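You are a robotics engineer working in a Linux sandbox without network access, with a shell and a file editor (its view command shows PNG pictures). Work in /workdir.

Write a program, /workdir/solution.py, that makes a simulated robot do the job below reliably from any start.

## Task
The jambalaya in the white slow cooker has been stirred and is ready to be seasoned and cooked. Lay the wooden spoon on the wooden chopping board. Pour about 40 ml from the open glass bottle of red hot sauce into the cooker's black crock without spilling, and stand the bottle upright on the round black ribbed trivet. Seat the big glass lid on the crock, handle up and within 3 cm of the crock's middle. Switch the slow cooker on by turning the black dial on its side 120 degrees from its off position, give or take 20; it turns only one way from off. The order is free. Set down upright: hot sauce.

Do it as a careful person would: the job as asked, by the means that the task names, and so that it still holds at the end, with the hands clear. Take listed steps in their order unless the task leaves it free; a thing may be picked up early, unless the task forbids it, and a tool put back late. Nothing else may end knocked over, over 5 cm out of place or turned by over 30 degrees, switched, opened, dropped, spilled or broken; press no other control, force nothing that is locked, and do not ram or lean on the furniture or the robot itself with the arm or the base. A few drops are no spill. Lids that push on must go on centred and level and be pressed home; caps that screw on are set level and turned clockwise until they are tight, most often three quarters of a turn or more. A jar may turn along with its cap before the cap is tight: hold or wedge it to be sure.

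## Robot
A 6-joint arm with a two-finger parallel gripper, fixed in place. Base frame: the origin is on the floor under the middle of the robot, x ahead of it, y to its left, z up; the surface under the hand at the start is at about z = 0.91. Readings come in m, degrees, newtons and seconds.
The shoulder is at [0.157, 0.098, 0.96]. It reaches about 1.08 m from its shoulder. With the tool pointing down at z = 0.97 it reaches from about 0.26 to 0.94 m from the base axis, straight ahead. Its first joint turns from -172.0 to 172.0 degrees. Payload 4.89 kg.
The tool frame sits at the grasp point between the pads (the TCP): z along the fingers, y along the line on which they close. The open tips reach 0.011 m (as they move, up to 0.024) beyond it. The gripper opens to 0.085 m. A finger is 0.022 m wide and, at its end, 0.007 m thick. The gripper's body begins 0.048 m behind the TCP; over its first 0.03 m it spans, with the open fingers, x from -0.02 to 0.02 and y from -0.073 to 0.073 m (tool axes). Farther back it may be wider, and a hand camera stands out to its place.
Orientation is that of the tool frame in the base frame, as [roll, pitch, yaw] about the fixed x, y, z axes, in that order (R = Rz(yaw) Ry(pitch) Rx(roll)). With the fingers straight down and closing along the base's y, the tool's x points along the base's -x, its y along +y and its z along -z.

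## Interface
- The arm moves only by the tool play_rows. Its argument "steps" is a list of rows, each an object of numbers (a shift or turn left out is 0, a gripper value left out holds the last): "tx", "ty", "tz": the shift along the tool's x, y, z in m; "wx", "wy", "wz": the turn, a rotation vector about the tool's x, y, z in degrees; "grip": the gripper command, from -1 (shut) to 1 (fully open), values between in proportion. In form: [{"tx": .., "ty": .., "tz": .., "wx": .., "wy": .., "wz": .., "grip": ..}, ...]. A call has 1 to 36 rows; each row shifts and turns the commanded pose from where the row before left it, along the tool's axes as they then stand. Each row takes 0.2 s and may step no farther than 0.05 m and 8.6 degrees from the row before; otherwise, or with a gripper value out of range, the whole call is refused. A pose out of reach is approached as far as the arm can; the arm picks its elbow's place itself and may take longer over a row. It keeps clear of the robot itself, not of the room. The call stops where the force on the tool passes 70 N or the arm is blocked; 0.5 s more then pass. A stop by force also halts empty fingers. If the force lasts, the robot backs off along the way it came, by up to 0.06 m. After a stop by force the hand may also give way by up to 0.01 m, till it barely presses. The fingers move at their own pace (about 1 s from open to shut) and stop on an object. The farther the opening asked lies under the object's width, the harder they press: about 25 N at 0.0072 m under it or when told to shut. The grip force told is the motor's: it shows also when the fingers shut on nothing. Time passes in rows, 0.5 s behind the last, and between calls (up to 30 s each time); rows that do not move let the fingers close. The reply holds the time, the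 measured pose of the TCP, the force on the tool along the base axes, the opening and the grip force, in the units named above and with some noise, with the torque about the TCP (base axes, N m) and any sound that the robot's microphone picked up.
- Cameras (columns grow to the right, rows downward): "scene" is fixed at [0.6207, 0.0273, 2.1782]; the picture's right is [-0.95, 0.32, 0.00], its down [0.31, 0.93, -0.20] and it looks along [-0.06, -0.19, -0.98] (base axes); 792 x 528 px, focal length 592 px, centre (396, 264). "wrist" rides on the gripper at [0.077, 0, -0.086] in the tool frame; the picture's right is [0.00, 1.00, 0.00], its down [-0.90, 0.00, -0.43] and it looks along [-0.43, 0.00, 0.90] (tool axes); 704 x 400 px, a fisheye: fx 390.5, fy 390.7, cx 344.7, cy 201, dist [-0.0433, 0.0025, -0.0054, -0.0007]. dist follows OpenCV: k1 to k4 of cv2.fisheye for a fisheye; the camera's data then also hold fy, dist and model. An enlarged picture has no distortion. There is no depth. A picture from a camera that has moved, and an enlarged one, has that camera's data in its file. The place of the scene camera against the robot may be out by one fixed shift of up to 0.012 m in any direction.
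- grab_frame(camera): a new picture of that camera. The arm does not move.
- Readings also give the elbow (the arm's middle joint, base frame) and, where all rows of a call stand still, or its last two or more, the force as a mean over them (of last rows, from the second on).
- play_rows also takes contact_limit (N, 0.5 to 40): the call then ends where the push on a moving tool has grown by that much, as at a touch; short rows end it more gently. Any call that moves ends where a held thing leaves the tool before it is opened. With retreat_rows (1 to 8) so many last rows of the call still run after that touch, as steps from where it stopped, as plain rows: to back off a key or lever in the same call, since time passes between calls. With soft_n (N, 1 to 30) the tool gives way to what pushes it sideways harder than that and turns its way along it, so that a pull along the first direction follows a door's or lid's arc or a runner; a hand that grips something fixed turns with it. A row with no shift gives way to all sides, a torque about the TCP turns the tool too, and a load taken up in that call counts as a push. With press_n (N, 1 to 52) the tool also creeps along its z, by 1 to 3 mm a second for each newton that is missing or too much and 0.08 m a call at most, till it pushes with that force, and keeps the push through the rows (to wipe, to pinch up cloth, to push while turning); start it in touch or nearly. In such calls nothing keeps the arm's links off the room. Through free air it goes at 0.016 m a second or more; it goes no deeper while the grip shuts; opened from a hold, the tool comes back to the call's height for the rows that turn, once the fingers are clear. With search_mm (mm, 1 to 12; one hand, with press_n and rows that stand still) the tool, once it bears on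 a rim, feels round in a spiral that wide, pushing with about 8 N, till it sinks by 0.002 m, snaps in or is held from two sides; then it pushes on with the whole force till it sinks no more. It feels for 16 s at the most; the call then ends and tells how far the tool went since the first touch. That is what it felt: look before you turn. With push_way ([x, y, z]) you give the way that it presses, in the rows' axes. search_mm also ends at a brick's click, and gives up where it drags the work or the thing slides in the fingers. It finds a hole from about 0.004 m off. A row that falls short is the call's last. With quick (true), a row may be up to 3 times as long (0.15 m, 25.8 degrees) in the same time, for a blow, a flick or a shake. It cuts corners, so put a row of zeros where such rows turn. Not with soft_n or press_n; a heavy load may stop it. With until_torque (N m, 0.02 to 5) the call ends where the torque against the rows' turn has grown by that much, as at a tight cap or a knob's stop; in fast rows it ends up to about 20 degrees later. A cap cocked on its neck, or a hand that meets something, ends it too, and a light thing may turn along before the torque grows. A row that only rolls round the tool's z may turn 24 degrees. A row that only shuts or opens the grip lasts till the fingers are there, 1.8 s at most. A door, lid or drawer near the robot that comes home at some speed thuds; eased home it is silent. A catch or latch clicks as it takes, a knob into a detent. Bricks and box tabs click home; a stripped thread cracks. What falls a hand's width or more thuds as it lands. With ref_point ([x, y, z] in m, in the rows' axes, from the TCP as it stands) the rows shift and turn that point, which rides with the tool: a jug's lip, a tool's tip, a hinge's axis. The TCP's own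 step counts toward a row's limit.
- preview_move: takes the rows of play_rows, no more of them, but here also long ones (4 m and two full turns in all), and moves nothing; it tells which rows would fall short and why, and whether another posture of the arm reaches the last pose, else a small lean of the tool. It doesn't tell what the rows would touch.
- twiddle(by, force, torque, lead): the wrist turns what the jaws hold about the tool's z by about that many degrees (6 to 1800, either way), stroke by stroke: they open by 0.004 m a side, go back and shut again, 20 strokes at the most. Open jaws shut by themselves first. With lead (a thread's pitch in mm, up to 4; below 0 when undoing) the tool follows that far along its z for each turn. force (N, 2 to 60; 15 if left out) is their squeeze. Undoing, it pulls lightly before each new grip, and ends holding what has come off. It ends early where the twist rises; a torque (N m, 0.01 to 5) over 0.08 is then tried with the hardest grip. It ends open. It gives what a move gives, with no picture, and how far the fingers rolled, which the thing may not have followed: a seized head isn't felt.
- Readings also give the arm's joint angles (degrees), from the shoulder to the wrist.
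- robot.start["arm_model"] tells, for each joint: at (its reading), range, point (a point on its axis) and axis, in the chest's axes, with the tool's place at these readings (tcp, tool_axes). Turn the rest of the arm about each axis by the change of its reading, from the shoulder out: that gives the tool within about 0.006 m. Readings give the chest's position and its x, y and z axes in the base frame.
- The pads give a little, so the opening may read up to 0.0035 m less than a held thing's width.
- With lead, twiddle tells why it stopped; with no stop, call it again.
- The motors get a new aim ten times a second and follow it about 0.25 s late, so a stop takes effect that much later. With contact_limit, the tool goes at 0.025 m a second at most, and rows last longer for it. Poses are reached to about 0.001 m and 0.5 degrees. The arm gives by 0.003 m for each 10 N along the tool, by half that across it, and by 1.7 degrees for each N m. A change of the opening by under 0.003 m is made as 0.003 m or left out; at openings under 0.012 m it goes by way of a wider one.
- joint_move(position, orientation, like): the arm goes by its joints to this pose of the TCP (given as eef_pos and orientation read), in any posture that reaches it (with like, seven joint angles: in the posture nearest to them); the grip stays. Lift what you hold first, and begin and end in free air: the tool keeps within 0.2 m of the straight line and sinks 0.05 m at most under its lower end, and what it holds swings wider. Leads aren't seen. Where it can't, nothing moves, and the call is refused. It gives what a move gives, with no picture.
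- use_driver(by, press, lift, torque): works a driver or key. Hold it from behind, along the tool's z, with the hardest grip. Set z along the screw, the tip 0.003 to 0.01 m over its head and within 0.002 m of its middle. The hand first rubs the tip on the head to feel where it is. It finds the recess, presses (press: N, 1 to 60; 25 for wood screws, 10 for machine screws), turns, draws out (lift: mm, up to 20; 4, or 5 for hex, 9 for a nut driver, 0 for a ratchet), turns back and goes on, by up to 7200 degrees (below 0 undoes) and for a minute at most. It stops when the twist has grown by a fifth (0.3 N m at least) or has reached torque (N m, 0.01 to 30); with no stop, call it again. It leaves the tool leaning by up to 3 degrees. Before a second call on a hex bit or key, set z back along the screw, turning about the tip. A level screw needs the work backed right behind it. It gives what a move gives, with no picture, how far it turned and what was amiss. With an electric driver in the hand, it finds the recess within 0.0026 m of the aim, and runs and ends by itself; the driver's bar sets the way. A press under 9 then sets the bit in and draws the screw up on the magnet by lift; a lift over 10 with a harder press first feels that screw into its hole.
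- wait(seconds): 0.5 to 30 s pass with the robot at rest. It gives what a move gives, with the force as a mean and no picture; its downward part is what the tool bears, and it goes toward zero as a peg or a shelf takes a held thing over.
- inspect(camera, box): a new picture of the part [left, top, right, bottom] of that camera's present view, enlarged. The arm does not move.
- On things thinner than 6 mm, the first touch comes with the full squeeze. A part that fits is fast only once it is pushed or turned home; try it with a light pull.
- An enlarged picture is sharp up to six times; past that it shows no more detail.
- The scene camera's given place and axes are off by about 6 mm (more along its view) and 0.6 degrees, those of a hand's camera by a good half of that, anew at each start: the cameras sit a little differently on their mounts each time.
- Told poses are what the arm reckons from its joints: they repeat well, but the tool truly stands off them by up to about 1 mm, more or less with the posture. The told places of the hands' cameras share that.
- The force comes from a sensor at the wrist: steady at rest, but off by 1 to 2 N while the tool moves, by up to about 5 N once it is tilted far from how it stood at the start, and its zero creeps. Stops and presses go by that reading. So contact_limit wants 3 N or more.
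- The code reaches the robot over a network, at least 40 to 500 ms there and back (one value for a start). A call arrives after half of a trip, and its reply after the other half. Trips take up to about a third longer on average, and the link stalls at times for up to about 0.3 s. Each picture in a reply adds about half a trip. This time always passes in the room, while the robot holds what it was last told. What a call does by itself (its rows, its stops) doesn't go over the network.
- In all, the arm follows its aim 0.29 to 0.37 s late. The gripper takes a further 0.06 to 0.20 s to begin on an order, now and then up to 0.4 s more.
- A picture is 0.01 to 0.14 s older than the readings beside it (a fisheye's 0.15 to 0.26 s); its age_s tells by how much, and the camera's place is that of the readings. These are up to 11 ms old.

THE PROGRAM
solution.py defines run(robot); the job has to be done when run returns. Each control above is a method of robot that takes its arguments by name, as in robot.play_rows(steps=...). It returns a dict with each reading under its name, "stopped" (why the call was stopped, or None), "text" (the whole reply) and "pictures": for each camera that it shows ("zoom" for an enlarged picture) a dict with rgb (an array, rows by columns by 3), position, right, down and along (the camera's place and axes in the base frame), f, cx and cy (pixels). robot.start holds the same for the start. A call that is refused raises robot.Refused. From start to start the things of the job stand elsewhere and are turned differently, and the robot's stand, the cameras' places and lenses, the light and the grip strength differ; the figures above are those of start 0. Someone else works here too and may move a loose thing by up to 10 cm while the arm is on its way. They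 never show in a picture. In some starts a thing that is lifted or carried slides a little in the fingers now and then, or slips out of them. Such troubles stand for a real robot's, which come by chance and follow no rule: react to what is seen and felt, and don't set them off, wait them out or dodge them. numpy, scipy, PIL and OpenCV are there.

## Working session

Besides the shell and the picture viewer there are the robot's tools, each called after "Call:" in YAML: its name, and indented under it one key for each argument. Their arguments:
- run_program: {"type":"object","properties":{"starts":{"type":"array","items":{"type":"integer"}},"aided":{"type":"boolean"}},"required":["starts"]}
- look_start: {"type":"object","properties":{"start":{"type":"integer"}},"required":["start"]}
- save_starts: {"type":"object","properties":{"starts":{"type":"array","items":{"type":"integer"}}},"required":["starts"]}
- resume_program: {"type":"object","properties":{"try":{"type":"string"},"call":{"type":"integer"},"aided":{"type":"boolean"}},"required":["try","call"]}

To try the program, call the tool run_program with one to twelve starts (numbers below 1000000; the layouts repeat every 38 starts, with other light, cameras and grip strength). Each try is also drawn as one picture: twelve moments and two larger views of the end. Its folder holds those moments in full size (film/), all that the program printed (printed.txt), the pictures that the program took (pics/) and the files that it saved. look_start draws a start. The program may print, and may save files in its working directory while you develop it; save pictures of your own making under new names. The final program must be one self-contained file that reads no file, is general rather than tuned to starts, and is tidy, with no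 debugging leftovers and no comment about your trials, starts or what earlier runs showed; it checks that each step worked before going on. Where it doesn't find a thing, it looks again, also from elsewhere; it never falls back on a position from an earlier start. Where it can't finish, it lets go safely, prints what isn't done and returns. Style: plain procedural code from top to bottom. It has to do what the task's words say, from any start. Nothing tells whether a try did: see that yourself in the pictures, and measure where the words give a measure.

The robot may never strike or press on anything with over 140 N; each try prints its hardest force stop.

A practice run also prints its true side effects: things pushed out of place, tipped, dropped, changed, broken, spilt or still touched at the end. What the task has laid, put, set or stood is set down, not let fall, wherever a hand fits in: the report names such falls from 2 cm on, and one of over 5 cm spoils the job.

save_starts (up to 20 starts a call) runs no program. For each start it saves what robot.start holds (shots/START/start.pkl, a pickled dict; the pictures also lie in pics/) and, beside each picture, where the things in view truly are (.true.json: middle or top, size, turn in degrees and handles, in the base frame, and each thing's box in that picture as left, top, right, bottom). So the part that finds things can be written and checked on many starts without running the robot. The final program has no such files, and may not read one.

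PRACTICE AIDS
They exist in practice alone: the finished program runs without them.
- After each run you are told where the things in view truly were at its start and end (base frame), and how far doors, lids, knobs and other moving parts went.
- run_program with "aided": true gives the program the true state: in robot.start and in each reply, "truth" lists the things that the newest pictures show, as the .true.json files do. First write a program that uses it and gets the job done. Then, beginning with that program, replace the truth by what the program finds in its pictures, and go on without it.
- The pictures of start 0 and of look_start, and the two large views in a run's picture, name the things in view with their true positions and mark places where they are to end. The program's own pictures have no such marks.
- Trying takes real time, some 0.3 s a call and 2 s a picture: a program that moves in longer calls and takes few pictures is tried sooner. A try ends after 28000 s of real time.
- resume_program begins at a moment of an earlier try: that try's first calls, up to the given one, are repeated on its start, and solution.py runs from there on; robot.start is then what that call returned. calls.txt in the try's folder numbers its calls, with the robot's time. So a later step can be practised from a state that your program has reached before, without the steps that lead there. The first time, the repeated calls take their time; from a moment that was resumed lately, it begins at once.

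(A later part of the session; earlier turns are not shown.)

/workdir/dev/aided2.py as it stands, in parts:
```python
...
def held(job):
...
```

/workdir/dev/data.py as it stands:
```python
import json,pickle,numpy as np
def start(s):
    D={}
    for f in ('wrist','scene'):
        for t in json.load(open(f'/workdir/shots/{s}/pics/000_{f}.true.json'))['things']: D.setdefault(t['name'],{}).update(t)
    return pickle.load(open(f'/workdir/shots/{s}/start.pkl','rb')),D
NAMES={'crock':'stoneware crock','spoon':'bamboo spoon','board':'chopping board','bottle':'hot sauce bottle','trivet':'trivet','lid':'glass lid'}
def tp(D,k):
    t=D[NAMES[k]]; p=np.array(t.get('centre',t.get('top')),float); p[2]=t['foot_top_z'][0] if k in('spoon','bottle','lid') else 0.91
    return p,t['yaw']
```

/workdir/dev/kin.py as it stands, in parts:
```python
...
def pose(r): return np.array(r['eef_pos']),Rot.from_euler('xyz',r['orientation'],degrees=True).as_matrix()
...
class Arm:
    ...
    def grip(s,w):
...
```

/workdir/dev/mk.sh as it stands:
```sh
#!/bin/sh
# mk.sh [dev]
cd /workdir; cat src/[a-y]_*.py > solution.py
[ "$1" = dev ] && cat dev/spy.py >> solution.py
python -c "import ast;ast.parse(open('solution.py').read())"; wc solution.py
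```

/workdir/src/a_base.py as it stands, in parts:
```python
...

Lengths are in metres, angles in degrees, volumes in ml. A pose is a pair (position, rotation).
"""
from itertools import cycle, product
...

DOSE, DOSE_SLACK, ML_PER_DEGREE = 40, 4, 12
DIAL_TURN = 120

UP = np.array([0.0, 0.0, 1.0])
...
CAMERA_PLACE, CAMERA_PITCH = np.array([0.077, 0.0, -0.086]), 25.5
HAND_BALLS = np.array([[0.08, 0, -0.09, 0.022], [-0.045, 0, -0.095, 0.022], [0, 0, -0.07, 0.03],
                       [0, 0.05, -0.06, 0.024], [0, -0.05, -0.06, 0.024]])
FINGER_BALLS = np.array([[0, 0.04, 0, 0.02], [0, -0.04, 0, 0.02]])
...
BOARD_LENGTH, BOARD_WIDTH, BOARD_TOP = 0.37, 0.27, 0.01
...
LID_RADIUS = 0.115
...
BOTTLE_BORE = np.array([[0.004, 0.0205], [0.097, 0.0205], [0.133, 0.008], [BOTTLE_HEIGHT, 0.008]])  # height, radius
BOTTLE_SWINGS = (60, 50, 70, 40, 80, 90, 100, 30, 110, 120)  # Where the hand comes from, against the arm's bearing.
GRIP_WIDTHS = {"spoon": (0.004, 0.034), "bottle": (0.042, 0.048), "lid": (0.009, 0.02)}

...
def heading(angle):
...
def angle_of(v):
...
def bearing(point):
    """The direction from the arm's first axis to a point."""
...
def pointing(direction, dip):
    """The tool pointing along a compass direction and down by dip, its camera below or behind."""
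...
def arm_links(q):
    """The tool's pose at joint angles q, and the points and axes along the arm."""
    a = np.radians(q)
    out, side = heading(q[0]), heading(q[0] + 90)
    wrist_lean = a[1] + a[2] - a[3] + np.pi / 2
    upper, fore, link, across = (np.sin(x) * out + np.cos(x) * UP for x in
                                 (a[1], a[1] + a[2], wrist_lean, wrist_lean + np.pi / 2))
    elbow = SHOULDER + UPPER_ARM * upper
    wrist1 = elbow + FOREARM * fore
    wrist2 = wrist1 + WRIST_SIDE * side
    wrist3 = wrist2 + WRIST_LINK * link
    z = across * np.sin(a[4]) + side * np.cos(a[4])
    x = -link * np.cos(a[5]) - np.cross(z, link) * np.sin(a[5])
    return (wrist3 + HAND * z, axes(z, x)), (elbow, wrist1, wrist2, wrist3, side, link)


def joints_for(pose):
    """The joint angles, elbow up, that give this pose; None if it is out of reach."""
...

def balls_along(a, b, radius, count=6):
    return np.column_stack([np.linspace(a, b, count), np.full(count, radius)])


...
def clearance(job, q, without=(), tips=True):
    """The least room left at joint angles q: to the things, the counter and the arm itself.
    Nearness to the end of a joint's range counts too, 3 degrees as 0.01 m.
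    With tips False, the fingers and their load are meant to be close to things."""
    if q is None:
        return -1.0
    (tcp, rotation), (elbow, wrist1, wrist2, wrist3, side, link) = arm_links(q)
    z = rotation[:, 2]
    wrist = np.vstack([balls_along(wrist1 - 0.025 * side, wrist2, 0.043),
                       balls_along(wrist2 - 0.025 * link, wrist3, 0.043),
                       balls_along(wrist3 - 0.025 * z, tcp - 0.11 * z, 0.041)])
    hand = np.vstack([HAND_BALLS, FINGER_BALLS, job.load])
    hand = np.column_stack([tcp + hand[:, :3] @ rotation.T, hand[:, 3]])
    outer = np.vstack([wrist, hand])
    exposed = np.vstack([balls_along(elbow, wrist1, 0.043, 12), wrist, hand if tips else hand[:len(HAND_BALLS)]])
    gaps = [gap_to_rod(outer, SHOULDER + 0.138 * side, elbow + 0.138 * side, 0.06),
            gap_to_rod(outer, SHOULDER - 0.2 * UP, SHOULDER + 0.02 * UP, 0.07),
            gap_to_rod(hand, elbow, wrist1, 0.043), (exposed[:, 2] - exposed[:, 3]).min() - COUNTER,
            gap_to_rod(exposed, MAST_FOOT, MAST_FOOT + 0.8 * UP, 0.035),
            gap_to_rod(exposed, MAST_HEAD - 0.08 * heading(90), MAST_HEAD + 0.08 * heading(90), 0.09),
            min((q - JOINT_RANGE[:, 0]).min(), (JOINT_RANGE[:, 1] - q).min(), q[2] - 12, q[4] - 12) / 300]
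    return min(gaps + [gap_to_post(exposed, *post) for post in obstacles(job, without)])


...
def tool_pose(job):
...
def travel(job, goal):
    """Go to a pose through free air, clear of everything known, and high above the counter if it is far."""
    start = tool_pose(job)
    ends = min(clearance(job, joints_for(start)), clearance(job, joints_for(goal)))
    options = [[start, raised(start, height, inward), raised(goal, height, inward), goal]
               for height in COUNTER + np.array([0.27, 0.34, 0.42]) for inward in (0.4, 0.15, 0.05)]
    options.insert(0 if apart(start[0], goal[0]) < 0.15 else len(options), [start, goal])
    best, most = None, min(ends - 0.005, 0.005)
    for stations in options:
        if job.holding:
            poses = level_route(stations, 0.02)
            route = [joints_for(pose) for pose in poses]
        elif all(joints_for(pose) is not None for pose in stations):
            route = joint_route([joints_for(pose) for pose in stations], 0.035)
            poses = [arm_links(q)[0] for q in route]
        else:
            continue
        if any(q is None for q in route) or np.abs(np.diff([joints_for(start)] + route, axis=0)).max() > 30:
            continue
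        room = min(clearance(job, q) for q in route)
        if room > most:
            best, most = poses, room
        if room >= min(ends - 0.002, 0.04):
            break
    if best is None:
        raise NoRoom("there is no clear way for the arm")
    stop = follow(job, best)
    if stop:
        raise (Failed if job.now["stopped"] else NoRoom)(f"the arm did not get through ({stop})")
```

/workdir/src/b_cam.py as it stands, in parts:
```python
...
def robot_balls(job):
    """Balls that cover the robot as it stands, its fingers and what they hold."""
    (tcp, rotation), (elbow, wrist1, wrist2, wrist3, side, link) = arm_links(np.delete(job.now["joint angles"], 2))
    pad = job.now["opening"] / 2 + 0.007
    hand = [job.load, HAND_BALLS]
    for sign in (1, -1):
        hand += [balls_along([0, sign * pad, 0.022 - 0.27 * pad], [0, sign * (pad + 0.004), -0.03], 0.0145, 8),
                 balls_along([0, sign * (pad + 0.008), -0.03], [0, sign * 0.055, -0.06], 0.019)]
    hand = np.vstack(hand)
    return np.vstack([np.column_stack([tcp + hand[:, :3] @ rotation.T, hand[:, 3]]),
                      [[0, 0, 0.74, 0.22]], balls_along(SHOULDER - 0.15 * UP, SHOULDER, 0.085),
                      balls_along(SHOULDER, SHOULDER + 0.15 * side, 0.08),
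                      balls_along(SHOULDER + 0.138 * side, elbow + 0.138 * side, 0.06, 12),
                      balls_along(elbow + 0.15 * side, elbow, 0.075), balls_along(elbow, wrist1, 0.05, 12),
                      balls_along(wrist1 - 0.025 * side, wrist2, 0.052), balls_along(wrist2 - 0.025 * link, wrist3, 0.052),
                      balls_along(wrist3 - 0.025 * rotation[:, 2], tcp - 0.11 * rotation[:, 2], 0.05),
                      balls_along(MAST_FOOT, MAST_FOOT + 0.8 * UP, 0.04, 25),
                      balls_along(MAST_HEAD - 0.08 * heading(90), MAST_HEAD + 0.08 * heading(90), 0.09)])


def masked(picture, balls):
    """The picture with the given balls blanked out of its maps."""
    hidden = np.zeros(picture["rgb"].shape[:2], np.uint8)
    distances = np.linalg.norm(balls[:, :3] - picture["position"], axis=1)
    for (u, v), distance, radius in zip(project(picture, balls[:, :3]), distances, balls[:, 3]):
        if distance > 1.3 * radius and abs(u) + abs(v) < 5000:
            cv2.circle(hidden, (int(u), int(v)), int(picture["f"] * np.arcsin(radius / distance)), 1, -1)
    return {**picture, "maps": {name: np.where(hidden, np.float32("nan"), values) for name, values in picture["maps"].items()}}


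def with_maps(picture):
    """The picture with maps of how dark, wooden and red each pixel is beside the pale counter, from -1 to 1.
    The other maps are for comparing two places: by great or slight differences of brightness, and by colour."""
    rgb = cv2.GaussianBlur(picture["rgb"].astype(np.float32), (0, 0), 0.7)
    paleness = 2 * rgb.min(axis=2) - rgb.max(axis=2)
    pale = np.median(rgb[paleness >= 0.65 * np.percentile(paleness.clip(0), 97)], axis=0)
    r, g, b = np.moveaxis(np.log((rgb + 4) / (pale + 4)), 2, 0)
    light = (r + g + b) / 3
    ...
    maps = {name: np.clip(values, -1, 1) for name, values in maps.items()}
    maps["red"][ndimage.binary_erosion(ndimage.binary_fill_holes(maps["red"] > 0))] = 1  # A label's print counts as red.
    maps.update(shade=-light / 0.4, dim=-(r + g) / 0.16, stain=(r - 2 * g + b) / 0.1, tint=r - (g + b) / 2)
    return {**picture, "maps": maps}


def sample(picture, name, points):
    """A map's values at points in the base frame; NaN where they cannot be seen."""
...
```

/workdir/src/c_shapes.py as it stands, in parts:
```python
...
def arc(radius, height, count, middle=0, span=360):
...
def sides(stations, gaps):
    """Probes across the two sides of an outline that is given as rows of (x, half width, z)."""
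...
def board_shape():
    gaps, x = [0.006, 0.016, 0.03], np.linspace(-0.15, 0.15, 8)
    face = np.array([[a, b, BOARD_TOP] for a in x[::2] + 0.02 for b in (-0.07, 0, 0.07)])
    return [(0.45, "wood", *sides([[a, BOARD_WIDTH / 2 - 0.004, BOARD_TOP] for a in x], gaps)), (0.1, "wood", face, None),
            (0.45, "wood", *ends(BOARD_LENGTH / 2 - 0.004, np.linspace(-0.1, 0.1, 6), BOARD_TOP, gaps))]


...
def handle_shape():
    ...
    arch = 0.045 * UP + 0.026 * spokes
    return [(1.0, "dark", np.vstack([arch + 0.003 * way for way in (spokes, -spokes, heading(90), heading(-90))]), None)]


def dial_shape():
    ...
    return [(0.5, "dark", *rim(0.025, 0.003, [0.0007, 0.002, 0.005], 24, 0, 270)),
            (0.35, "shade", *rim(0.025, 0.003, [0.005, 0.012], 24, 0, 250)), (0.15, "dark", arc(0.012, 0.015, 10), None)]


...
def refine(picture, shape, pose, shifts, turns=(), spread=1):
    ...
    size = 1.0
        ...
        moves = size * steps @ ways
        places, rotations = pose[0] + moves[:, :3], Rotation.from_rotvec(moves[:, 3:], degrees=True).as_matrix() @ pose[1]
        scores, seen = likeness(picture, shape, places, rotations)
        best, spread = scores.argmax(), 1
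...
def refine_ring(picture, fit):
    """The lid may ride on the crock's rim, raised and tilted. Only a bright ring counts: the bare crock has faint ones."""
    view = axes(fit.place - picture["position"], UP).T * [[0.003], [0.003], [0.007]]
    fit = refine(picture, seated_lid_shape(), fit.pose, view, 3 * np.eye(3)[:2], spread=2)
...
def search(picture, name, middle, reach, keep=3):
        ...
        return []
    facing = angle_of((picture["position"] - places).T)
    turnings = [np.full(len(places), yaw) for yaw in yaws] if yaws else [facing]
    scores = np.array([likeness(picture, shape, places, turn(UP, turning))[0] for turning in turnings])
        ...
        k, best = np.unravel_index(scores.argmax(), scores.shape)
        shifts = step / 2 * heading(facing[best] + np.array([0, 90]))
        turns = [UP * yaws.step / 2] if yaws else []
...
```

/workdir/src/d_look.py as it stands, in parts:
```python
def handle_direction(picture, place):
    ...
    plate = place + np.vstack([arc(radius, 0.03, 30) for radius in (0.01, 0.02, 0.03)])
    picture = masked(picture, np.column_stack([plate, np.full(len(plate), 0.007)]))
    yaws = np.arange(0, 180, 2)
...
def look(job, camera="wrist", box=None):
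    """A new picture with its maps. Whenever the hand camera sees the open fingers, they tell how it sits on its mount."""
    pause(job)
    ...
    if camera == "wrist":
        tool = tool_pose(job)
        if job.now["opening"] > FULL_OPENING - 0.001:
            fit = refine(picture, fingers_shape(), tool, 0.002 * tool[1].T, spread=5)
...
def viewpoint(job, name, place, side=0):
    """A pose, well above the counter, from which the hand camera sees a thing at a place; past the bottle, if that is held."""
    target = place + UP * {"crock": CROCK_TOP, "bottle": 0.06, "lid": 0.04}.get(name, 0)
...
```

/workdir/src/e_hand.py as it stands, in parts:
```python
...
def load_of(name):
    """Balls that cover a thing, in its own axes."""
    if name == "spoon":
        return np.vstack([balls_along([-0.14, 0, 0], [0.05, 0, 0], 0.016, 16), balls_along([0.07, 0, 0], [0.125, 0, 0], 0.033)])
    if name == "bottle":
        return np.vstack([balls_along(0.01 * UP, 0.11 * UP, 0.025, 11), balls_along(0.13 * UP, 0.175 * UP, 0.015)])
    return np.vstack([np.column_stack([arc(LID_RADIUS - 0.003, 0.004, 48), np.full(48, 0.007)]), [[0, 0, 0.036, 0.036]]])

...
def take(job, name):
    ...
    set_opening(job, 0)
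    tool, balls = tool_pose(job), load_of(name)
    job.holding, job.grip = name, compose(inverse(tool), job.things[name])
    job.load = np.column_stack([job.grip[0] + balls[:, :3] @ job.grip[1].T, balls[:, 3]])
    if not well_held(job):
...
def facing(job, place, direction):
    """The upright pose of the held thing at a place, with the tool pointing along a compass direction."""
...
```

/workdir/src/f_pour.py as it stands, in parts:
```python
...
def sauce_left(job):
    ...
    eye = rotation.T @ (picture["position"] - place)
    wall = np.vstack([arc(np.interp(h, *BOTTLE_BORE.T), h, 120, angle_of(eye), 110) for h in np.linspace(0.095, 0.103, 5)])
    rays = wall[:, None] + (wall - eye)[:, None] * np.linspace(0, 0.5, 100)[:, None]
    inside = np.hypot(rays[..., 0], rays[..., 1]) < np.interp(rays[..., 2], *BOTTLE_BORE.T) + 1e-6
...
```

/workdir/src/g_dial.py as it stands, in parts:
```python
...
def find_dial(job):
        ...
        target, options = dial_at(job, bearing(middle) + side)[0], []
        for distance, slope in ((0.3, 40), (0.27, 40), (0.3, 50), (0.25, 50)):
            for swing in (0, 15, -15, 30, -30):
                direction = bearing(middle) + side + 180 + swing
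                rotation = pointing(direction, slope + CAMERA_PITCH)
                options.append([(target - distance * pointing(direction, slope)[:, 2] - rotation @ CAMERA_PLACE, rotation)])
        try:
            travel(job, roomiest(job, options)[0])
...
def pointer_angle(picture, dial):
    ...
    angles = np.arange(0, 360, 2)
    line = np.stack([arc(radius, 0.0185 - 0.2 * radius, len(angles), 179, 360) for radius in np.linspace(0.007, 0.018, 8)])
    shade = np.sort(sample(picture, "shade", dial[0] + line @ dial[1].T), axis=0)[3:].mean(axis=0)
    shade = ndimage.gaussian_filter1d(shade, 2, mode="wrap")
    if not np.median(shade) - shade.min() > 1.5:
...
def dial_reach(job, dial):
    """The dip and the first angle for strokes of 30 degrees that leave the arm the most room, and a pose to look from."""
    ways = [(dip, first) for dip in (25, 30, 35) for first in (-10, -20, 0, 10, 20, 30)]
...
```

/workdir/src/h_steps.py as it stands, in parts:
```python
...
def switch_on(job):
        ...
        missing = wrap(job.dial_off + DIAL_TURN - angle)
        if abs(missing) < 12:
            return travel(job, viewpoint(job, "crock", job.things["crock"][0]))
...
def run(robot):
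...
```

```bash
cd /workdir && cp -r src /tmp/src_022 && python - <<'E'
def sub(f,a,b,n=1):
    s=open(f).read(); assert s.count(a)==n,(f,a,s.count(a)); open(f,'w').write(s.replace(a,b))
A,B,C,D,E,F,G,H=['src/'+x+'.py' for x in 'a_base b_cam c_shapes d_look e_hand f_pour g_dial h_steps'.split()]
sub(A,'''Lengths are in metres, angles in degrees, volumes in ml. A pose is a pair (position, rotation).
''','''Things are found by fitting their known shapes to the pictures. Moves are checked against a model of the arm.
Lengths are in metres, angles in degrees, volumes in ml. A pose is a pair (position, rotation).
Balls are rows of (x, y, z, radius). What the program knows at any time is kept in `job`, set up in run().
''')
sub(A,'''DOSE, DOSE_SLACK, ML_PER_DEGREE = 40, 4, 12
DIAL_TURN = 120
''','''DOSE, DOSE_SLACK = 40, 4
DIAL_TURN, DIAL_SLACK = 120, 12
''')
sub(A,'''GRIP_WIDTHS =''','''ML_PER_DEGREE = 12  # About what one more degree of tilt lets out.
GRIP_WIDTHS =''')
sub(H,'abs(missing) < 12','abs(missing) < DIAL_SLACK')
sub(A,'''    upper, fore, link, across = (np.sin(x) * out + np.cos(x) * UP for x in
                                 (a[1], a[1] + a[2], wrist_lean, wrist_lean + np.pi / 2))''','''    upper, fore, link, ahead = (np.sin(lean) * out + np.cos(lean) * UP for lean in
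                                (a[1], a[1] + a[2], wrist_lean, wrist_lean + np.pi / 2))''')
sub(A,'z = across * np.sin(a[4])','z = ahead * np.sin(a[4])')
sub(A,'    ends = min(clearance(job, joints_for(start))','    at_ends = min(clearance(job, joints_for(start))')
sub(A,'min(ends - 0.005, 0.005)','min(at_ends - 0.005, 0.005)')
sub(A,'min(ends - 0.002, 0.04)','min(at_ends - 0.002, 0.04)')
sub(A,'''        if any(q is None for q in route) or np.abs(np.diff([joints_for(start)] + route, axis=0)).max() > 30:
''','''        route.insert(0, joints_for(start))
        if any(q is None for q in route) or np.abs(np.diff(route, axis=0)).max() > 30:
''')
sub(A,'''def balls_along(a, b, radius, count=6):
    return np.column_stack([np.linspace(a, b, count), np.full(count, radius)])
''','''def balls_at(points, radius):
    return np.column_stack([points, np.full(len(points), radius)])


def balls_along(a, b, radius, count=6):
    return balls_at(np.linspace(a, b, count), radius)


def balls_carried(pose, balls):
    return np.column_stack([pose[0] + balls[:, :3] @ pose[1].T, balls[:, 3]])
''')
sub(A,'''    hand = np.vstack([HAND_BALLS, FINGER_BALLS, job.load])
    hand = np.column_stack([tcp + hand[:, :3] @ rotation.T, hand[:, 3]])
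''','''    hand = balls_carried((tcp, rotation), np.vstack([HAND_BALLS, FINGER_BALLS, job.load]))
''')
sub(B,'''    hand = np.vstack(hand)
    return np.vstack([np.column_stack([tcp + hand[:, :3] @ rotation.T, hand[:, 3]]),
''','''    return np.vstack([balls_carried((tcp, rotation), np.vstack(hand)),
''')
sub(B,'''                      balls_along(wrist1 - 0.025 * side, wrist2, 0.052), balls_along(wrist2''','''                      balls_along(wrist1 - 0.025 * side, wrist2, 0.052),
                      balls_along(wrist2''')
sub(B,'''    return {**picture, "maps": {name: np.where(hidden, np.float32("nan"), values) for name, values in picture["maps"].items()}}
''','''    maps = {name: np.where(hidden, np.float32("nan"), values) for name, values in picture["maps"].items()}
    return {**picture, "maps": maps}
''')
sub(B,"# A label's print counts as red.","# Print on a label counts too.")
sub(C,'''    gaps, x = [0.006, 0.016, 0.03], np.linspace(-0.15, 0.15, 8)
    face = np.array([[a, b, BOARD_TOP] for a in x[::2] + 0.02 for b in (-0.07, 0, 0.07)])
    return [(0.45, "wood", *sides([[a, BOARD_WIDTH / 2 - 0.004, BOARD_TOP] for a in x], gaps)), (0.1, "wood", face, None),
''','''    gaps = [0.006, 0.016, 0.03]
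    edge = [[x, BOARD_WIDTH / 2 - 0.004, BOARD_TOP] for x in np.linspace(-0.15, 0.15, 8)]
    face = np.array([[x, y, BOARD_TOP] for x in np.linspace(-0.13, 0.13, 4) for y in (-0.07, 0, 0.07)])
    return [(0.45, "wood", *sides(edge, gaps)), (0.1, "wood", face, None),
''')
sub(C,'''    return [(1.0, "dark", np.vstack([arch + 0.003 * way for way in (spokes, -spokes, heading(90), heading(-90))]), None)]
''','''    tube = np.vstack([arch + 0.003 * way for way in (spokes, -spokes, heading(90), heading(-90))])
    return [(1.0, "dark", tube, None)]
''')
sub(C,'''24, 0, 250)), (0.15, "dark"''','''24, 0, 250)),
            (0.15, "dark"''')
sub(C,'''        places, rotations = pose[0] + moves[:, :3], Rotation.from_rotvec(moves[:, 3:], degrees=True).as_matrix() @ pose[1]
''','''        places = pose[0] + moves[:, :3]
        rotations = Rotation.from_rotvec(moves[:, 3:], degrees=True).as_matrix() @ pose[1]
''')
sub(C,'''Only a bright ring counts: the bare crock has faint ones."""''','''
    Only a bright ring counts: the bare crock has faint ones."""''')
sub(C,'raised and tilted. \n','raised and tilted.\n')
sub(C,'''    facing = angle_of((picture["position"] - places).T)''','''    to_camera = angle_of((picture["position"] - places).T)''')
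sub(C,'if yaws else [facing]','if yaws else [to_camera]')
sub(C,'heading(facing[best]','heading(to_camera[best]')
sub(C,'np.column_stack([plate, np.full(len(plate), 0.007)])','balls_at(plate, 0.007)')
sub(D,'''Whenever the hand camera sees the open fingers, they tell how it sits on its mount."""''','''The open fingers, whenever they show, tell how the camera sits on the hand."""''')
sub(D,'''"""A pose, well above the counter, from which the hand camera sees a thing at a place; past the bottle, if that is held."""''','''"""A pose, well above the counter, from which the hand camera sees a place; past the bottle, if that is held."""''')
sub(E,'''        return np.vstack([balls_along([-0.14, 0, 0], [0.05, 0, 0], 0.016, 16), balls_along''','''        return np.vstack([balls_along([-0.14, 0, 0], [0.05, 0, 0], 0.016, 16),
                          balls_along''')
sub(E,'np.column_stack([arc(LID_RADIUS - 0.003, 0.004, 48), np.full(48, 0.007)])','balls_at(arc(LID_RADIUS - 0.003, 0.004, 48), 0.007)')
sub(E,'''    tool, balls = tool_pose(job), load_of(name)
''','''    tool = tool_pose(job)
''')
sub(E,'np.column_stack([job.grip[0] + balls[:, :3] @ job.grip[1].T, balls[:, 3]])','balls_carried(job.grip, load_of(name))')
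sub(F,'''    wall = np.vstack([arc(np.interp(h, *BOTTLE_BORE.T), h, 120, angle_of(eye), 110) for h in np.linspace(0.095, 0.103, 5)])
''','''    wall = np.vstack([arc(np.interp(height, *BOTTLE_BORE.T), height, 120, angle_of(eye), 110)
                      for height in np.linspace(0.095, 0.103, 5)])
    # A line of sight looks red if its lowest point within the bottle is under the sauce's surface.
''')
sub(G,'''        for distance, slope in ((0.3, 40), (0.27, 40), (0.3, 50), (0.25, 50)):
            for swing in (0, 15, -15, 30, -30):
                direction = bearing(middle) + side + 180 + swing
                rotation = pointing(direction, slope + CAMERA_PITCH)
                options.append([(target - distance * pointing(direction, slope)[:, 2] - rotation @ CAMERA_PLACE, rotation)])
''','''        for distance, slope in ((0.3, 40), (0.27, 40), (0.3, 50), (0.25, 50)):
            for direction in bearing(middle) + side + 180 + np.array([0, 15, -15, 30, -30]):
                eye = target - distance * pointing(direction, slope)[:, 2]
                rotation = pointing(direction, slope + CAMERA_PITCH)
                options.append([(eye - rotation @ CAMERA_PLACE, rotation)])
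''')
sub(G,'''    line = np.stack([arc(radius, 0.0185 - 0.2 * radius, len(angles), 179, 360) for radius in np.linspace(0.007, 0.018, 8)])
    shade = np.sort(sample(picture, "shade", dial[0] + line @ dial[1].T), axis=0)[3:].mean(axis=0)
''','''    lines = np.stack([radius * heading(angles) + (0.0185 - 0.2 * radius) * UP
                      for radius in np.linspace(0.007, 0.018, 8)])
    shade = np.sort(sample(picture, "shade", dial[0] + lines @ dial[1].T), axis=0)[3:].mean(axis=0)
''')
sub(G,'''"""The dip and the first angle for strokes of 30 degrees that leave the arm the most room, and a pose to look from."""''','''"""The dip and first angle for strokes of 30 degrees that leave the arm room, and a pose to look from."""''')
E
dev/mk.sh; awk 'length>120{print FILENAME":"FNR": "length": "$0}' src/*.py; cd dev; python fake.py 0 0 2>&1 | grep -v "^      rows" | tr '\n' ' '; python - <<'E'
import numpy as np
from lib import *
print(abs(arc(0.01,0.02,180,179,360)-(0.01*heading(np.arange(0,360,2))+0.02*UP)).max())
E
```

```text
 1165  7198 55084 solution.py
src/d_look.py:15: 122:     """A new picture with its maps. Whenever the hand camera sees the open fingers, they tell how it sits on its mount."""
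src/d_look.py:52: 127:     """A pose, well above the counter, from which the hand camera sees a thing at a place; past the bottle, if that is held."""
src/e_hand.py:8: 128:         return np.vstack([balls_along([-0.14, 0, 0], [0.05, 0, 0], 0.016, 16), balls_along([0.07, 0, 0], [0.125, 0, 0], 0.033)])
src/e_hand.py:11: 121:     return np.vstack([np.column_stack([arc(LID_RADIUS - 0.003, 0.004, 48), np.full(48, 0.007)]), [[0, 0, 0.036, 0.036]]])
src/f_pour.py:37: 123:     wall = np.vstack([arc(np.interp(h, *BOTTLE_BORE.T), h, 120, angle_of(eye), 110) for h in np.linspace(0.095, 0.103, 5)])
src/g_dial.py:30: 124:                 options.append([(target - distance * pointing(direction, slope)[:, 2] - rotation @ CAMERA_PLACE, rotation)])
src/g_dial.py:44: 123:     line = np.stack([arc(radius, 0.0185 - 0.2 * radius, len(angles), 179, 360) for radius in np.linspace(0.007, 0.018, 8)])
src/g_dial.py:61: 122:     """The dip and the first angle for strokes of 30 degrees that leave the arm the most room, and a pose to look from."""
0  Done. 38 ml were poured. 1  Done. 37 ml were poured. 2  Done. 37 ml were poured. 3  Done. 37 ml were poured. 4  Done. 38 ml were poured. 5  Done. 38 ml were poured. 6  Done. 38 ml were poured. 7  Done. 38 ml were poured. 8  Done. 38 ml were poured. 9  Done. 38 ml were poured. 10  Done. 38 ml were poured. 11  Done. 36 ml were poured. 12  Done. 38 ml were poured. 13  Done. 37 ml were poured. 14  Done. 38 ml were poured. 15  Done. 37 ml were poured. 16  Done. 38 ml were poured. 17  Done. 38 ml were poured. 18  Done. 38 ml were poured. 19  Done. 38 ml were poured. 20  Done. 37 ml were poured. 21  Done. 37 ml were poured. 22  Done. 38 ml were poured. 23  Done. 38 ml were poured. 24  Done. 38 ml were poured. 25  Done. 38 ml were poured. 26  Done. 38 ml were poured.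 27  Done. 38 ml were poured. 28  Done. 38 ml were poured. 29  Done. 38 ml were poured. 30  Done. 38 ml were poured. 31  Done. 38 ml were poured. 32  Done. 37 ml were poured. 33  Done. 38 ml were poured. 34  Done. 38 ml were poured. 35  Done. 38 ml were poured. 36  Done. 38 ml were poured. 37  Done. 38 ml were poured. 6.938893903907228e-18Traceback (most recent call last):
  File "<stdin>", line 80, in <module>
  File "<stdin>", line 2, in sub
AssertionError: ('src/c_shapes.py', 'np.column_stack([plate, np.full(len(plate), 0.007)])', 0)
```

```bash
cd /workdir && wc -l src/*.py && cat src/a_base.py src/b_cam.py
```

```text
  355 src/a_base.py
   69 src/b_cam.py
  204 src/c_shapes.py
  112 src/d_look.py
  144 src/e_hand.py
  104 src/f_pour.py
   98 src/g_dial.py
   79 src/h_steps.py
 1165 total
"""Season and start the slow cooker: spoon onto the board, 40 ml of hot sauce into the crock,
bottle onto the trivet, lid onto the crock, dial to 120 degrees.

Things are found by fitting their known shapes to the pictures. Moves are checked against a model of the arm.
Lengths are in metres, angles in degrees, volumes in ml. A pose is a pair (position, rotation).
Balls are rows of (x, y, z, radius). What the program knows at any time is kept in `job`, set up in run().
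"""
from itertools import cycle, product
from types import SimpleNamespace

import cv2
import numpy as np
from scipy import ndimage
from scipy.spatial.transform import Rotation

DOSE, DOSE_SLACK = 40, 4
DIAL_TURN, DIAL_SLACK = 120, 12

UP = np.array([0.0, 0.0, 1.0])
COUNTER = 0.91

# The arm and its hand.
SHOULDER = np.array([0.06, 0.0, 0.96])
UPPER_ARM, FOREARM, WRIST_SIDE, WRIST_LINK, HAND = 0.425, 0.392, 0.134, 0.1, 0.242
JOINT_RANGE = np.array([[-170, 170], [-95, 112], [2, 164], [-66, 273], [0, 170], [-175, 175]])
MAST_FOOT, MAST_HEAD = np.array([-0.09, -0.185, 0.8]), np.array([0.0, -0.185, 1.56])
FULL_OPENING = 0.085
CAMERA_PLACE, CAMERA_PITCH = np.array([0.077, 0.0, -0.086]), 25.5
HAND_BALLS = np.array([[0.08, 0, -0.09, 0.022], [-0.045, 0, -0.095, 0.022], [0, 0, -0.07, 0.03],
                       [0, 0.05, -0.06, 0.024], [0, -0.05, -0.06, 0.024]])
FINGER_BALLS = np.array([[0, 0.04, 0, 0.02], [0, -0.04, 0, 0.02]])

# The things, with heights above the counter.
CROCK_RADIUS, CROCK_TOP, LID_SEAT = 0.135, 0.2, 0.187
COOKER_RADIUS, DIAL_HEIGHT, DIAL_RADIUS = 0.127, 0.068, 0.0225
BOARD_LENGTH, BOARD_WIDTH, BOARD_TOP = 0.37, 0.27, 0.01
TRIVET_RADIUS, TRIVET_TOP = 0.09, 0.018
LID_RADIUS = 0.115
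BOTTLE_RADIUS, BOTTLE_HEIGHT, BOTTLE_GRASP = 0.0225, 0.183, 0.083
BOTTLE_BORE = np.array([[0.004, 0.0205], [0.097, 0.0205], [0.133, 0.008], [BOTTLE_HEIGHT, 0.008]])  # height, radius
BOTTLE_SWINGS = (60, 50, 70, 40, 80, 90, 100, 30, 110, 120)  # Where the hand comes from, against the arm's bearing.
ML_PER_DEGREE = 12  # About what one more degree of tilt lets out.
GRIP_WIDTHS = {"spoon": (0.004, 0.034), "bottle": (0.042, 0.048), "lid": (0.009, 0.02)}


class Failed(Exception):
    """A step could not be done."""


class NoRoom(Failed):
    """The arm cannot get to a pose."""


# ---------------------------------------------------------------- geometry

def unit(v):
    return np.asarray(v, float) / np.linalg.norm(v)


def heading(angle):
    a = np.radians(angle)
    return np.stack([np.cos(a), np.sin(a), np.zeros_like(a)], -1)


def angle_of(v):
    return np.degrees(np.arctan2(v[1], v[0]))


def bearing(point):
    """The direction from the arm's first axis to a point."""
    return angle_of(point - SHOULDER)


def wrap(angle, period=360):
    return (angle + period / 2) % period - period / 2


def turn(axis, angle):
    return Rotation.from_rotvec(np.multiply.outer(angle, unit(axis)), degrees=True).as_matrix()


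def turn_between(a, b):
    """The rotation vector, in base axes, that takes rotation a to rotation b."""
    return Rotation.from_matrix(b @ a.T).as_rotvec(degrees=True)


def axes(z, x):
    z = unit(z)
    x = unit(x - (x @ z) * z)
    return np.column_stack([x, np.cross(z, x), z])


def pointing(direction, dip):
    """The tool pointing along a compass direction and down by dip, its camera below or behind."""
    return turn(UP, direction) @ turn([0, 1, 0], 90 + dip)


def shifted(pose, shift):
    return pose[0] + shift, pose[1]


def drawn_back(pose, distance):
    return shifted(pose, -distance * pose[1][:, 2])


def compose(pose, inner):
    return pose[0] + pose[1] @ inner[0], pose[1] @ inner[1]


def inverse(pose):
    return -pose[1].T @ pose[0], pose[1].T


def standing(place, yaw=0.0):
    """The pose of an upright thing."""
    return np.asarray(place, float), turn(UP, yaw)


def apart(a, b):
    return np.hypot(*(a[:2] - b[:2]))


def on_crock(place):
    return place[2] > COUNTER + CROCK_TOP / 2


# ---------------------------------------------------------------- the arm's model

def arm_links(q):
    """The tool's pose at joint angles q, and the points and axes along the arm."""
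    a = np.radians(q)
    out, side = heading(q[0]), heading(q[0] + 90)
    wrist_lean = a[1] + a[2] - a[3] + np.pi / 2
    upper, fore, link, ahead = (np.sin(lean) * out + np.cos(lean) * UP for lean in
                                (a[1], a[1] + a[2], wrist_lean, wrist_lean + np.pi / 2))
    elbow = SHOULDER + UPPER_ARM * upper
    wrist1 = elbow + FOREARM * fore
    wrist2 = wrist1 + WRIST_SIDE * side
    wrist3 = wrist2 + WRIST_LINK * link
    z = ahead * np.sin(a[4]) + side * np.cos(a[4])
    x = -link * np.cos(a[5]) - np.cross(z, link) * np.sin(a[5])
    return (wrist3 + HAND * z, axes(z, x)), (elbow, wrist1, wrist2, wrist3, side, link)


def joints_for(pose):
    """The joint angles, elbow up, that give this pose; None if it is out of reach."""
    x, z = pose[1][:, 0], pose[1][:, 2]
    wrist = pose[0] - HAND * z - SHOULDER
    radius = np.hypot(wrist[0], wrist[1])
    if radius <= WRIST_SIDE:
        return None
    q1 = angle_of(wrist) - np.degrees(np.arcsin(WRIST_SIDE / radius))
    out, side = heading(q1), heading(q1 + 90)
    link = unit(np.cross(z, side))
    far, high = (wrist - WRIST_LINK * link) @ out, (wrist - WRIST_LINK * link)[2]
    bend = (far ** 2 + high ** 2 - UPPER_ARM ** 2 - FOREARM ** 2) / (2 * UPPER_ARM * FOREARM)
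    if abs(bend) > 1:
        return None
    q3 = np.arccos(bend)
    q2 = np.arctan2(far, high) - np.arctan2(FOREARM * np.sin(q3), UPPER_ARM + FOREARM * bend)
    q4 = q2 + q3 + np.pi / 2 - np.arctan2(link @ out, link[2])
    q6 = np.arctan2(np.cross(-link, x) @ z, -link @ x)
    q = np.array([q1, *np.degrees([q2, q3, q4, np.arccos(z @ side), q6])])
    q[3] = wrap(q[3] - 104) + 104
    return q


def balls_at(points, radius):
    return np.column_stack([points, np.full(len(points), radius)])


def balls_along(a, b, radius, count=6):
    return balls_at(np.linspace(a, b, count), radius)


def balls_carried(pose, balls):
    return np.column_stack([pose[0] + balls[:, :3] @ pose[1].T, balls[:, 3]])


def gap_to_rod(balls, a, b, radius):
    along = np.clip((balls[:, :3] - a) @ (b - a) / ((b - a) @ (b - a)), 0, 1)
    return (np.linalg.norm(balls[:, :3] - a - along[:, None] * (b - a), axis=1) - balls[:, 3]).min() - radius


def gap_to_post(balls, place, radius, top):
    beside = np.hypot(*(balls[:, :2] - place[:2]).T) - radius
    above = balls[:, 2] - place[2] - top
    outside = np.hypot(np.maximum(beside, 0), np.maximum(above, 0))
    return (outside + np.minimum(np.maximum(beside, above), 0) - balls[:, 3]).min()


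def obstacles(job, without=()):
    """The known things as upright posts: (place, radius, height)."""
    posts = {"crock": [(0, CROCK_RADIUS, CROCK_TOP), (0.13, 0.045, CROCK_TOP), (-0.13, 0.045, CROCK_TOP)],
             "bottle": [(0, BOTTLE_RADIUS, 0.12), (0, 0.014, BOTTLE_HEIGHT)],
             "lid": [(0, LID_RADIUS, 0.02), (0, 0.035, 0.08)],
             "trivet": [(0, TRIVET_RADIUS, TRIVET_TOP)], "board": [(0, 0.18, BOARD_TOP)]}
    return [(place + along * rotation[:, 0], radius, top) for name, (place, rotation) in job.things.items()
            if name != job.holding and name not in without for along, radius, top in posts.get(name, [])]


def clearance(job, q, without=(), tips=True):
    """The least room left at joint angles q: to the things, the counter and the arm itself.
    Nearness to the end of a joint's range counts too, 3 degrees as 0.01 m.
    With tips False, the fingers and their load are meant to be close to things."""
    if q is None:
        return -1.0
    (tcp, rotation), (elbow, wrist1, wrist2, wrist3, side, link) = arm_links(q)
    z = rotation[:, 2]
    wrist = np.vstack([balls_along(wrist1 - 0.025 * side, wrist2, 0.043),
                       balls_along(wrist2 - 0.025 * link, wrist3, 0.043),
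                       balls_along(wrist3 - 0.025 * z, tcp - 0.11 * z, 0.041)])
    hand = balls_carried((tcp, rotation), np.vstack([HAND_BALLS, FINGER_BALLS, job.load]))
    outer = np.vstack([wrist, hand])
    exposed = np.vstack([balls_along(elbow, wrist1, 0.043, 12), wrist, hand if tips else hand[:len(HAND_BALLS)]])
    gaps = [gap_to_rod(outer, SHOULDER + 0.138 * side, elbow + 0.138 * side, 0.06),
            gap_to_rod(outer, SHOULDER - 0.2 * UP, SHOULDER + 0.02 * UP, 0.07),
            gap_to_rod(hand, elbow, wrist1, 0.043), (exposed[:, 2] - exposed[:, 3]).min() - COUNTER,
            gap_to_rod(exposed, MAST_FOOT, MAST_FOOT + 0.8 * UP, 0.035),
            gap_to_rod(exposed, MAST_HEAD - 0.08 * heading(90), MAST_HEAD + 0.08 * heading(90), 0.09),
            min((q - JOINT_RANGE[:, 0]).min(), (JOINT_RANGE[:, 1] - q).min(), q[2] - 12, q[4] - 12) / 300]
    return min(gaps + [gap_to_post(exposed, *post) for post in obstacles(job, without)])


def roomiest(job, options, enough=0.03, least=0.005, **how):
    """Of some options, each a list of poses, the first with enough room, or else the roomiest."""
    best, most = None, least
    for poses in options:
        room = min(clearance(job, joints_for(pose), **how) for pose in poses)
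        if room >= enough:
            return poses
        if room > most:
            best, most = poses, room
    if best is None:
        raise NoRoom("the arm has no room there")
    return best


# ---------------------------------------------------------------- moving

def tool_pose(job):
    return np.array(job.now["eef_pos"]), Rotation.from_euler("xyz", job.now["orientation"], degrees=True).as_matrix()


def straight(a, b, step=0.025, swing=5.0):
    spin = turn_between(a[1], b[1])
    count = int(np.ceil(max(np.linalg.norm(b[0] - a[0]) / step, np.linalg.norm(spin) / swing, 1)))
    return [(a[0] + (b[0] - a[0]) * s, Rotation.from_rotvec(spin * s, degrees=True).as_matrix() @ a[1])
            for s in np.arange(1, count + 1) / count]


def rows_through(poses):
    """The rows, each in the tool's own axes, that lead from the first pose through the others."""
    fine = poses[:1]
    for pose in poses[1:]:
        fine += straight(fine[-1], pose, 0.049, 8.4)
    steps = ([*a[1].T @ (b[0] - a[0]), *a[1].T @ turn_between(a[1], b[1])] for a, b in zip(fine, fine[1:]))
    return [dict(zip(("tx", "ty", "tz", "wx", "wy", "wz"), map(float, step))) for step in steps]


def well_held(job):
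    least, most = GRIP_WIDTHS[job.holding]
    return least < job.now["opening"] < most


def follow(job, poses, **options):
    """Take the tool through poses. Returns why it did not get to the last, or None."""
    rows, held = rows_through([tool_pose(job)] + poses), job.holding and well_held(job)
    for first in range(0, len(rows), 36):
        job.now = job.robot.play_rows(steps=rows[first:first + 36], **options)
        if held and not well_held(job):
            raise Failed(f"the {job.holding} slipped")
        if job.now["stopped"]:
            return job.now["stopped"]
    return "out of reach" if np.linalg.norm(tool_pose(job)[0] - poses[-1][0]) > 0.015 else None


def move(job, pose, step=0.025, swing=5.0, **options):
    return follow(job, straight(tool_pose(job), pose, step, swing), **options)


def pause(job, seconds=0.5):
    job.now = job.robot.wait(seconds=seconds)


def set_opening(job, width):
    grip = float(np.clip(2 * width / FULL_OPENING - 1, -1, 1))
    job.now = job.robot.play_rows(steps=[{"grip": grip}, {}])


def joint_route(stations, step):
    """Joint angles from station to station, in steps no longer than about step at the tool."""
    route = []
    for a, b in zip(stations, stations[1:]):
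        poses = [arm_links(q)[0] for q in np.linspace(a, b, 9)]
        length = 8 * max(max(np.linalg.norm(d[0] - c[0]), np.linalg.norm(turn_between(c[1], d[1])) / 200)
                         for c, d in zip(poses, poses[1:]))
        count = int(np.ceil(max(length, np.abs(b - a).max() / 240, step) / step))
        route += list(np.linspace(a, b, count + 1)[1:])
    return route


def level_route(stations, step):
    """Poses from station to station, swung round the arm's first axis so that a load stays level."""
    route = []
    for a, b in zip(stations, stations[1:]):
        radii = np.array([apart(a[0], SHOULDER), apart(b[0], SHOULDER)])
        sweep = bearing(b[0]) - bearing(a[0])
        own = turn_between(a[1], turn(UP, -sweep) @ b[1])
        length = np.linalg.norm([np.radians(sweep) * radii.max(), radii[1] - radii[0], b[0][2] - a[0][2]])
        count = int(np.ceil(max(length, (np.linalg.norm(own) + abs(sweep)) / 200, step) / step))
        for s in np.arange(1, count + 1) / count:
            place = SHOULDER + heading(bearing(a[0]) + s * sweep) * (radii[0] + s * (radii[1] - radii[0]))
            place[2] = a[0][2] + s * (b[0][2] - a[0][2])
            route.append((place, turn(UP, s * sweep) @ Rotation.from_rotvec(s * own, degrees=True).as_matrix() @ a[1]))
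    return route


def raised(pose, height, inward):
    """The pose brought up to a height and drawn in toward the arm's first axis."""
    radius = apart(pose[0], SHOULDER)
    shift = heading(bearing(pose[0])) * (np.clip(radius, 0.55 - inward, 0.55 + inward) - radius)
    return shifted(pose, shift + UP * max(height - pose[0][2], 0))


def travel(job, goal):
    """Go to a pose through free air, clear of everything known, and high above the counter if it is far."""
    start = tool_pose(job)
    at_ends = min(clearance(job, joints_for(start)), clearance(job, joints_for(goal)))
    options = [[start, raised(start, height, inward), raised(goal, height, inward), goal]
               for height in COUNTER + np.array([0.27, 0.34, 0.42]) for inward in (0.4, 0.15, 0.05)]
    options.insert(0 if apart(start[0], goal[0]) < 0.15 else len(options), [start, goal])
    best, most = None, min(at_ends - 0.005, 0.005)
    for stations in options:
        if job.holding:
            poses = level_route(stations, 0.02)
            route = [joints_for(pose) for pose in poses]
        elif all(joints_for(pose) is not None for pose in stations):
            route = joint_route([joints_for(pose) for pose in stations], 0.035)
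            poses = [arm_links(q)[0] for q in route]
        else:
            continue
        route.insert(0, joints_for(start))
        if any(q is None for q in route) or np.abs(np.diff(route, axis=0)).max() > 30:
            continue
        room = min(clearance(job, q) for q in route)
        if room > most:
            best, most = poses, room
        if room >= min(at_ends - 0.002, 0.04):
            break
    if best is None:
        raise NoRoom("there is no clear way for the arm")
    stop = follow(job, best)
    if stop:
        raise (Failed if job.now["stopped"] else NoRoom)(f"the arm did not get through ({stop})")


# ---------------------------------------------------------------- pictures

def project(picture, points):
    """The pixel places of points in the base frame; NaN for points behind the camera."""
    offset = np.asarray(points) - picture["position"]
    x, y, z = offset @ picture["right"], offset @ picture["down"], offset @ picture["along"]
    scale = 1 / np.where(z > 0.01, z, np.nan)
    if picture.get("model") == "fisheye":
        radius = np.hypot(x, y) + 1e-9
        angle = np.arctan(radius * scale)
        scale = angle * np.polyval([*picture["dist"][::-1], 1], angle ** 2) / radius
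    return np.stack([picture["cx"] + picture["f"] * x * scale - 0.5,
                     picture["cy"] + picture.get("fy", picture["f"]) * y * scale - 0.5], -1)


def robot_balls(job):
    """Balls that cover the robot as it stands, its fingers and what they hold."""
    (tcp, rotation), (elbow, wrist1, wrist2, wrist3, side, link) = arm_links(np.delete(job.now["joint angles"], 2))
    pad = job.now["opening"] / 2 + 0.007
    hand = [job.load, HAND_BALLS]
    for sign in (1, -1):
        hand += [balls_along([0, sign * pad, 0.022 - 0.27 * pad], [0, sign * (pad + 0.004), -0.03], 0.0145, 8),
                 balls_along([0, sign * (pad + 0.008), -0.03], [0, sign * 0.055, -0.06], 0.019)]
    return np.vstack([balls_carried((tcp, rotation), np.vstack(hand)),
                      [[0, 0, 0.74, 0.22]], balls_along(SHOULDER - 0.15 * UP, SHOULDER, 0.085),
                      balls_along(SHOULDER, SHOULDER + 0.15 * side, 0.08),
                      balls_along(SHOULDER + 0.138 * side, elbow + 0.138 * side, 0.06, 12),
                      balls_along(elbow + 0.15 * side, elbow, 0.075), balls_along(elbow, wrist1, 0.05, 12),
                      balls_along(wrist1 - 0.025 * side, wrist2, 0.052),
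                      balls_along(wrist2 - 0.025 * link, wrist3, 0.052),
                      balls_along(wrist3 - 0.025 * rotation[:, 2], tcp - 0.11 * rotation[:, 2], 0.05),
                      balls_along(MAST_FOOT, MAST_FOOT + 0.8 * UP, 0.04, 25),
                      balls_along(MAST_HEAD - 0.08 * heading(90), MAST_HEAD + 0.08 * heading(90), 0.09)])


def masked(picture, balls):
    """The picture with the given balls blanked out of its maps."""
    hidden = np.zeros(picture["rgb"].shape[:2], np.uint8)
    distances = np.linalg.norm(balls[:, :3] - picture["position"], axis=1)
    for (u, v), distance, radius in zip(project(picture, balls[:, :3]), distances, balls[:, 3]):
        if distance > 1.3 * radius and abs(u) + abs(v) < 5000:
            cv2.circle(hidden, (int(u), int(v)), int(picture["f"] * np.arcsin(radius / distance)), 1, -1)
    maps = {name: np.where(hidden, np.float32("nan"), values) for name, values in picture["maps"].items()}
    return {**picture, "maps": maps}


def with_maps(picture):
    """The picture with maps of how dark, wooden and red each pixel is beside the pale counter, from -1 to 1.
    The other maps are for comparing two places: by great or slight differences of brightness, and by colour."""
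    rgb = cv2.GaussianBlur(picture["rgb"].astype(np.float32), (0, 0), 0.7)
    paleness = 2 * rgb.min(axis=2) - rgb.max(axis=2)
    pale = np.median(rgb[paleness >= 0.65 * np.percentile(paleness.clip(0), 97)], axis=0)
    r, g, b = np.moveaxis(np.log((rgb + 4) / (pale + 4)), 2, 0)
    light = (r + g + b) / 3
    maps = {"dark": cv2.morphologyEx((np.log(0.52) - light) / 0.45, cv2.MORPH_CLOSE, np.ones((5, 5))),
            "wood": np.minimum(np.minimum(g - b - 0.22, 0.45 + g - b - 1.2 * (r - g)) / 0.13, (r - np.log(0.3)) / 0.3),
            "red": (r - g - np.maximum(g - b, 0) - 0.2) / 0.2}
    maps = {name: np.clip(values, -1, 1) for name, values in maps.items()}
    maps["red"][ndimage.binary_erosion(ndimage.binary_fill_holes(maps["red"] > 0))] = 1  # Print on a label counts too.
    maps.update(shade=-light / 0.4, dim=-(r + g) / 0.16, stain=(r - 2 * g + b) / 0.1, tint=r - (g + b) / 2)
    return {**picture, "maps": maps}


def sample(picture, name, points):
    """A map's values at points in the base frame; NaN where they cannot be seen."""
    u, v = np.moveaxis(np.nan_to_num(project(picture, points), nan=-9), -1, 0)
    return ndimage.map_coordinates(picture["maps"][name], [v, u], order=1, cval=np.nan)
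```

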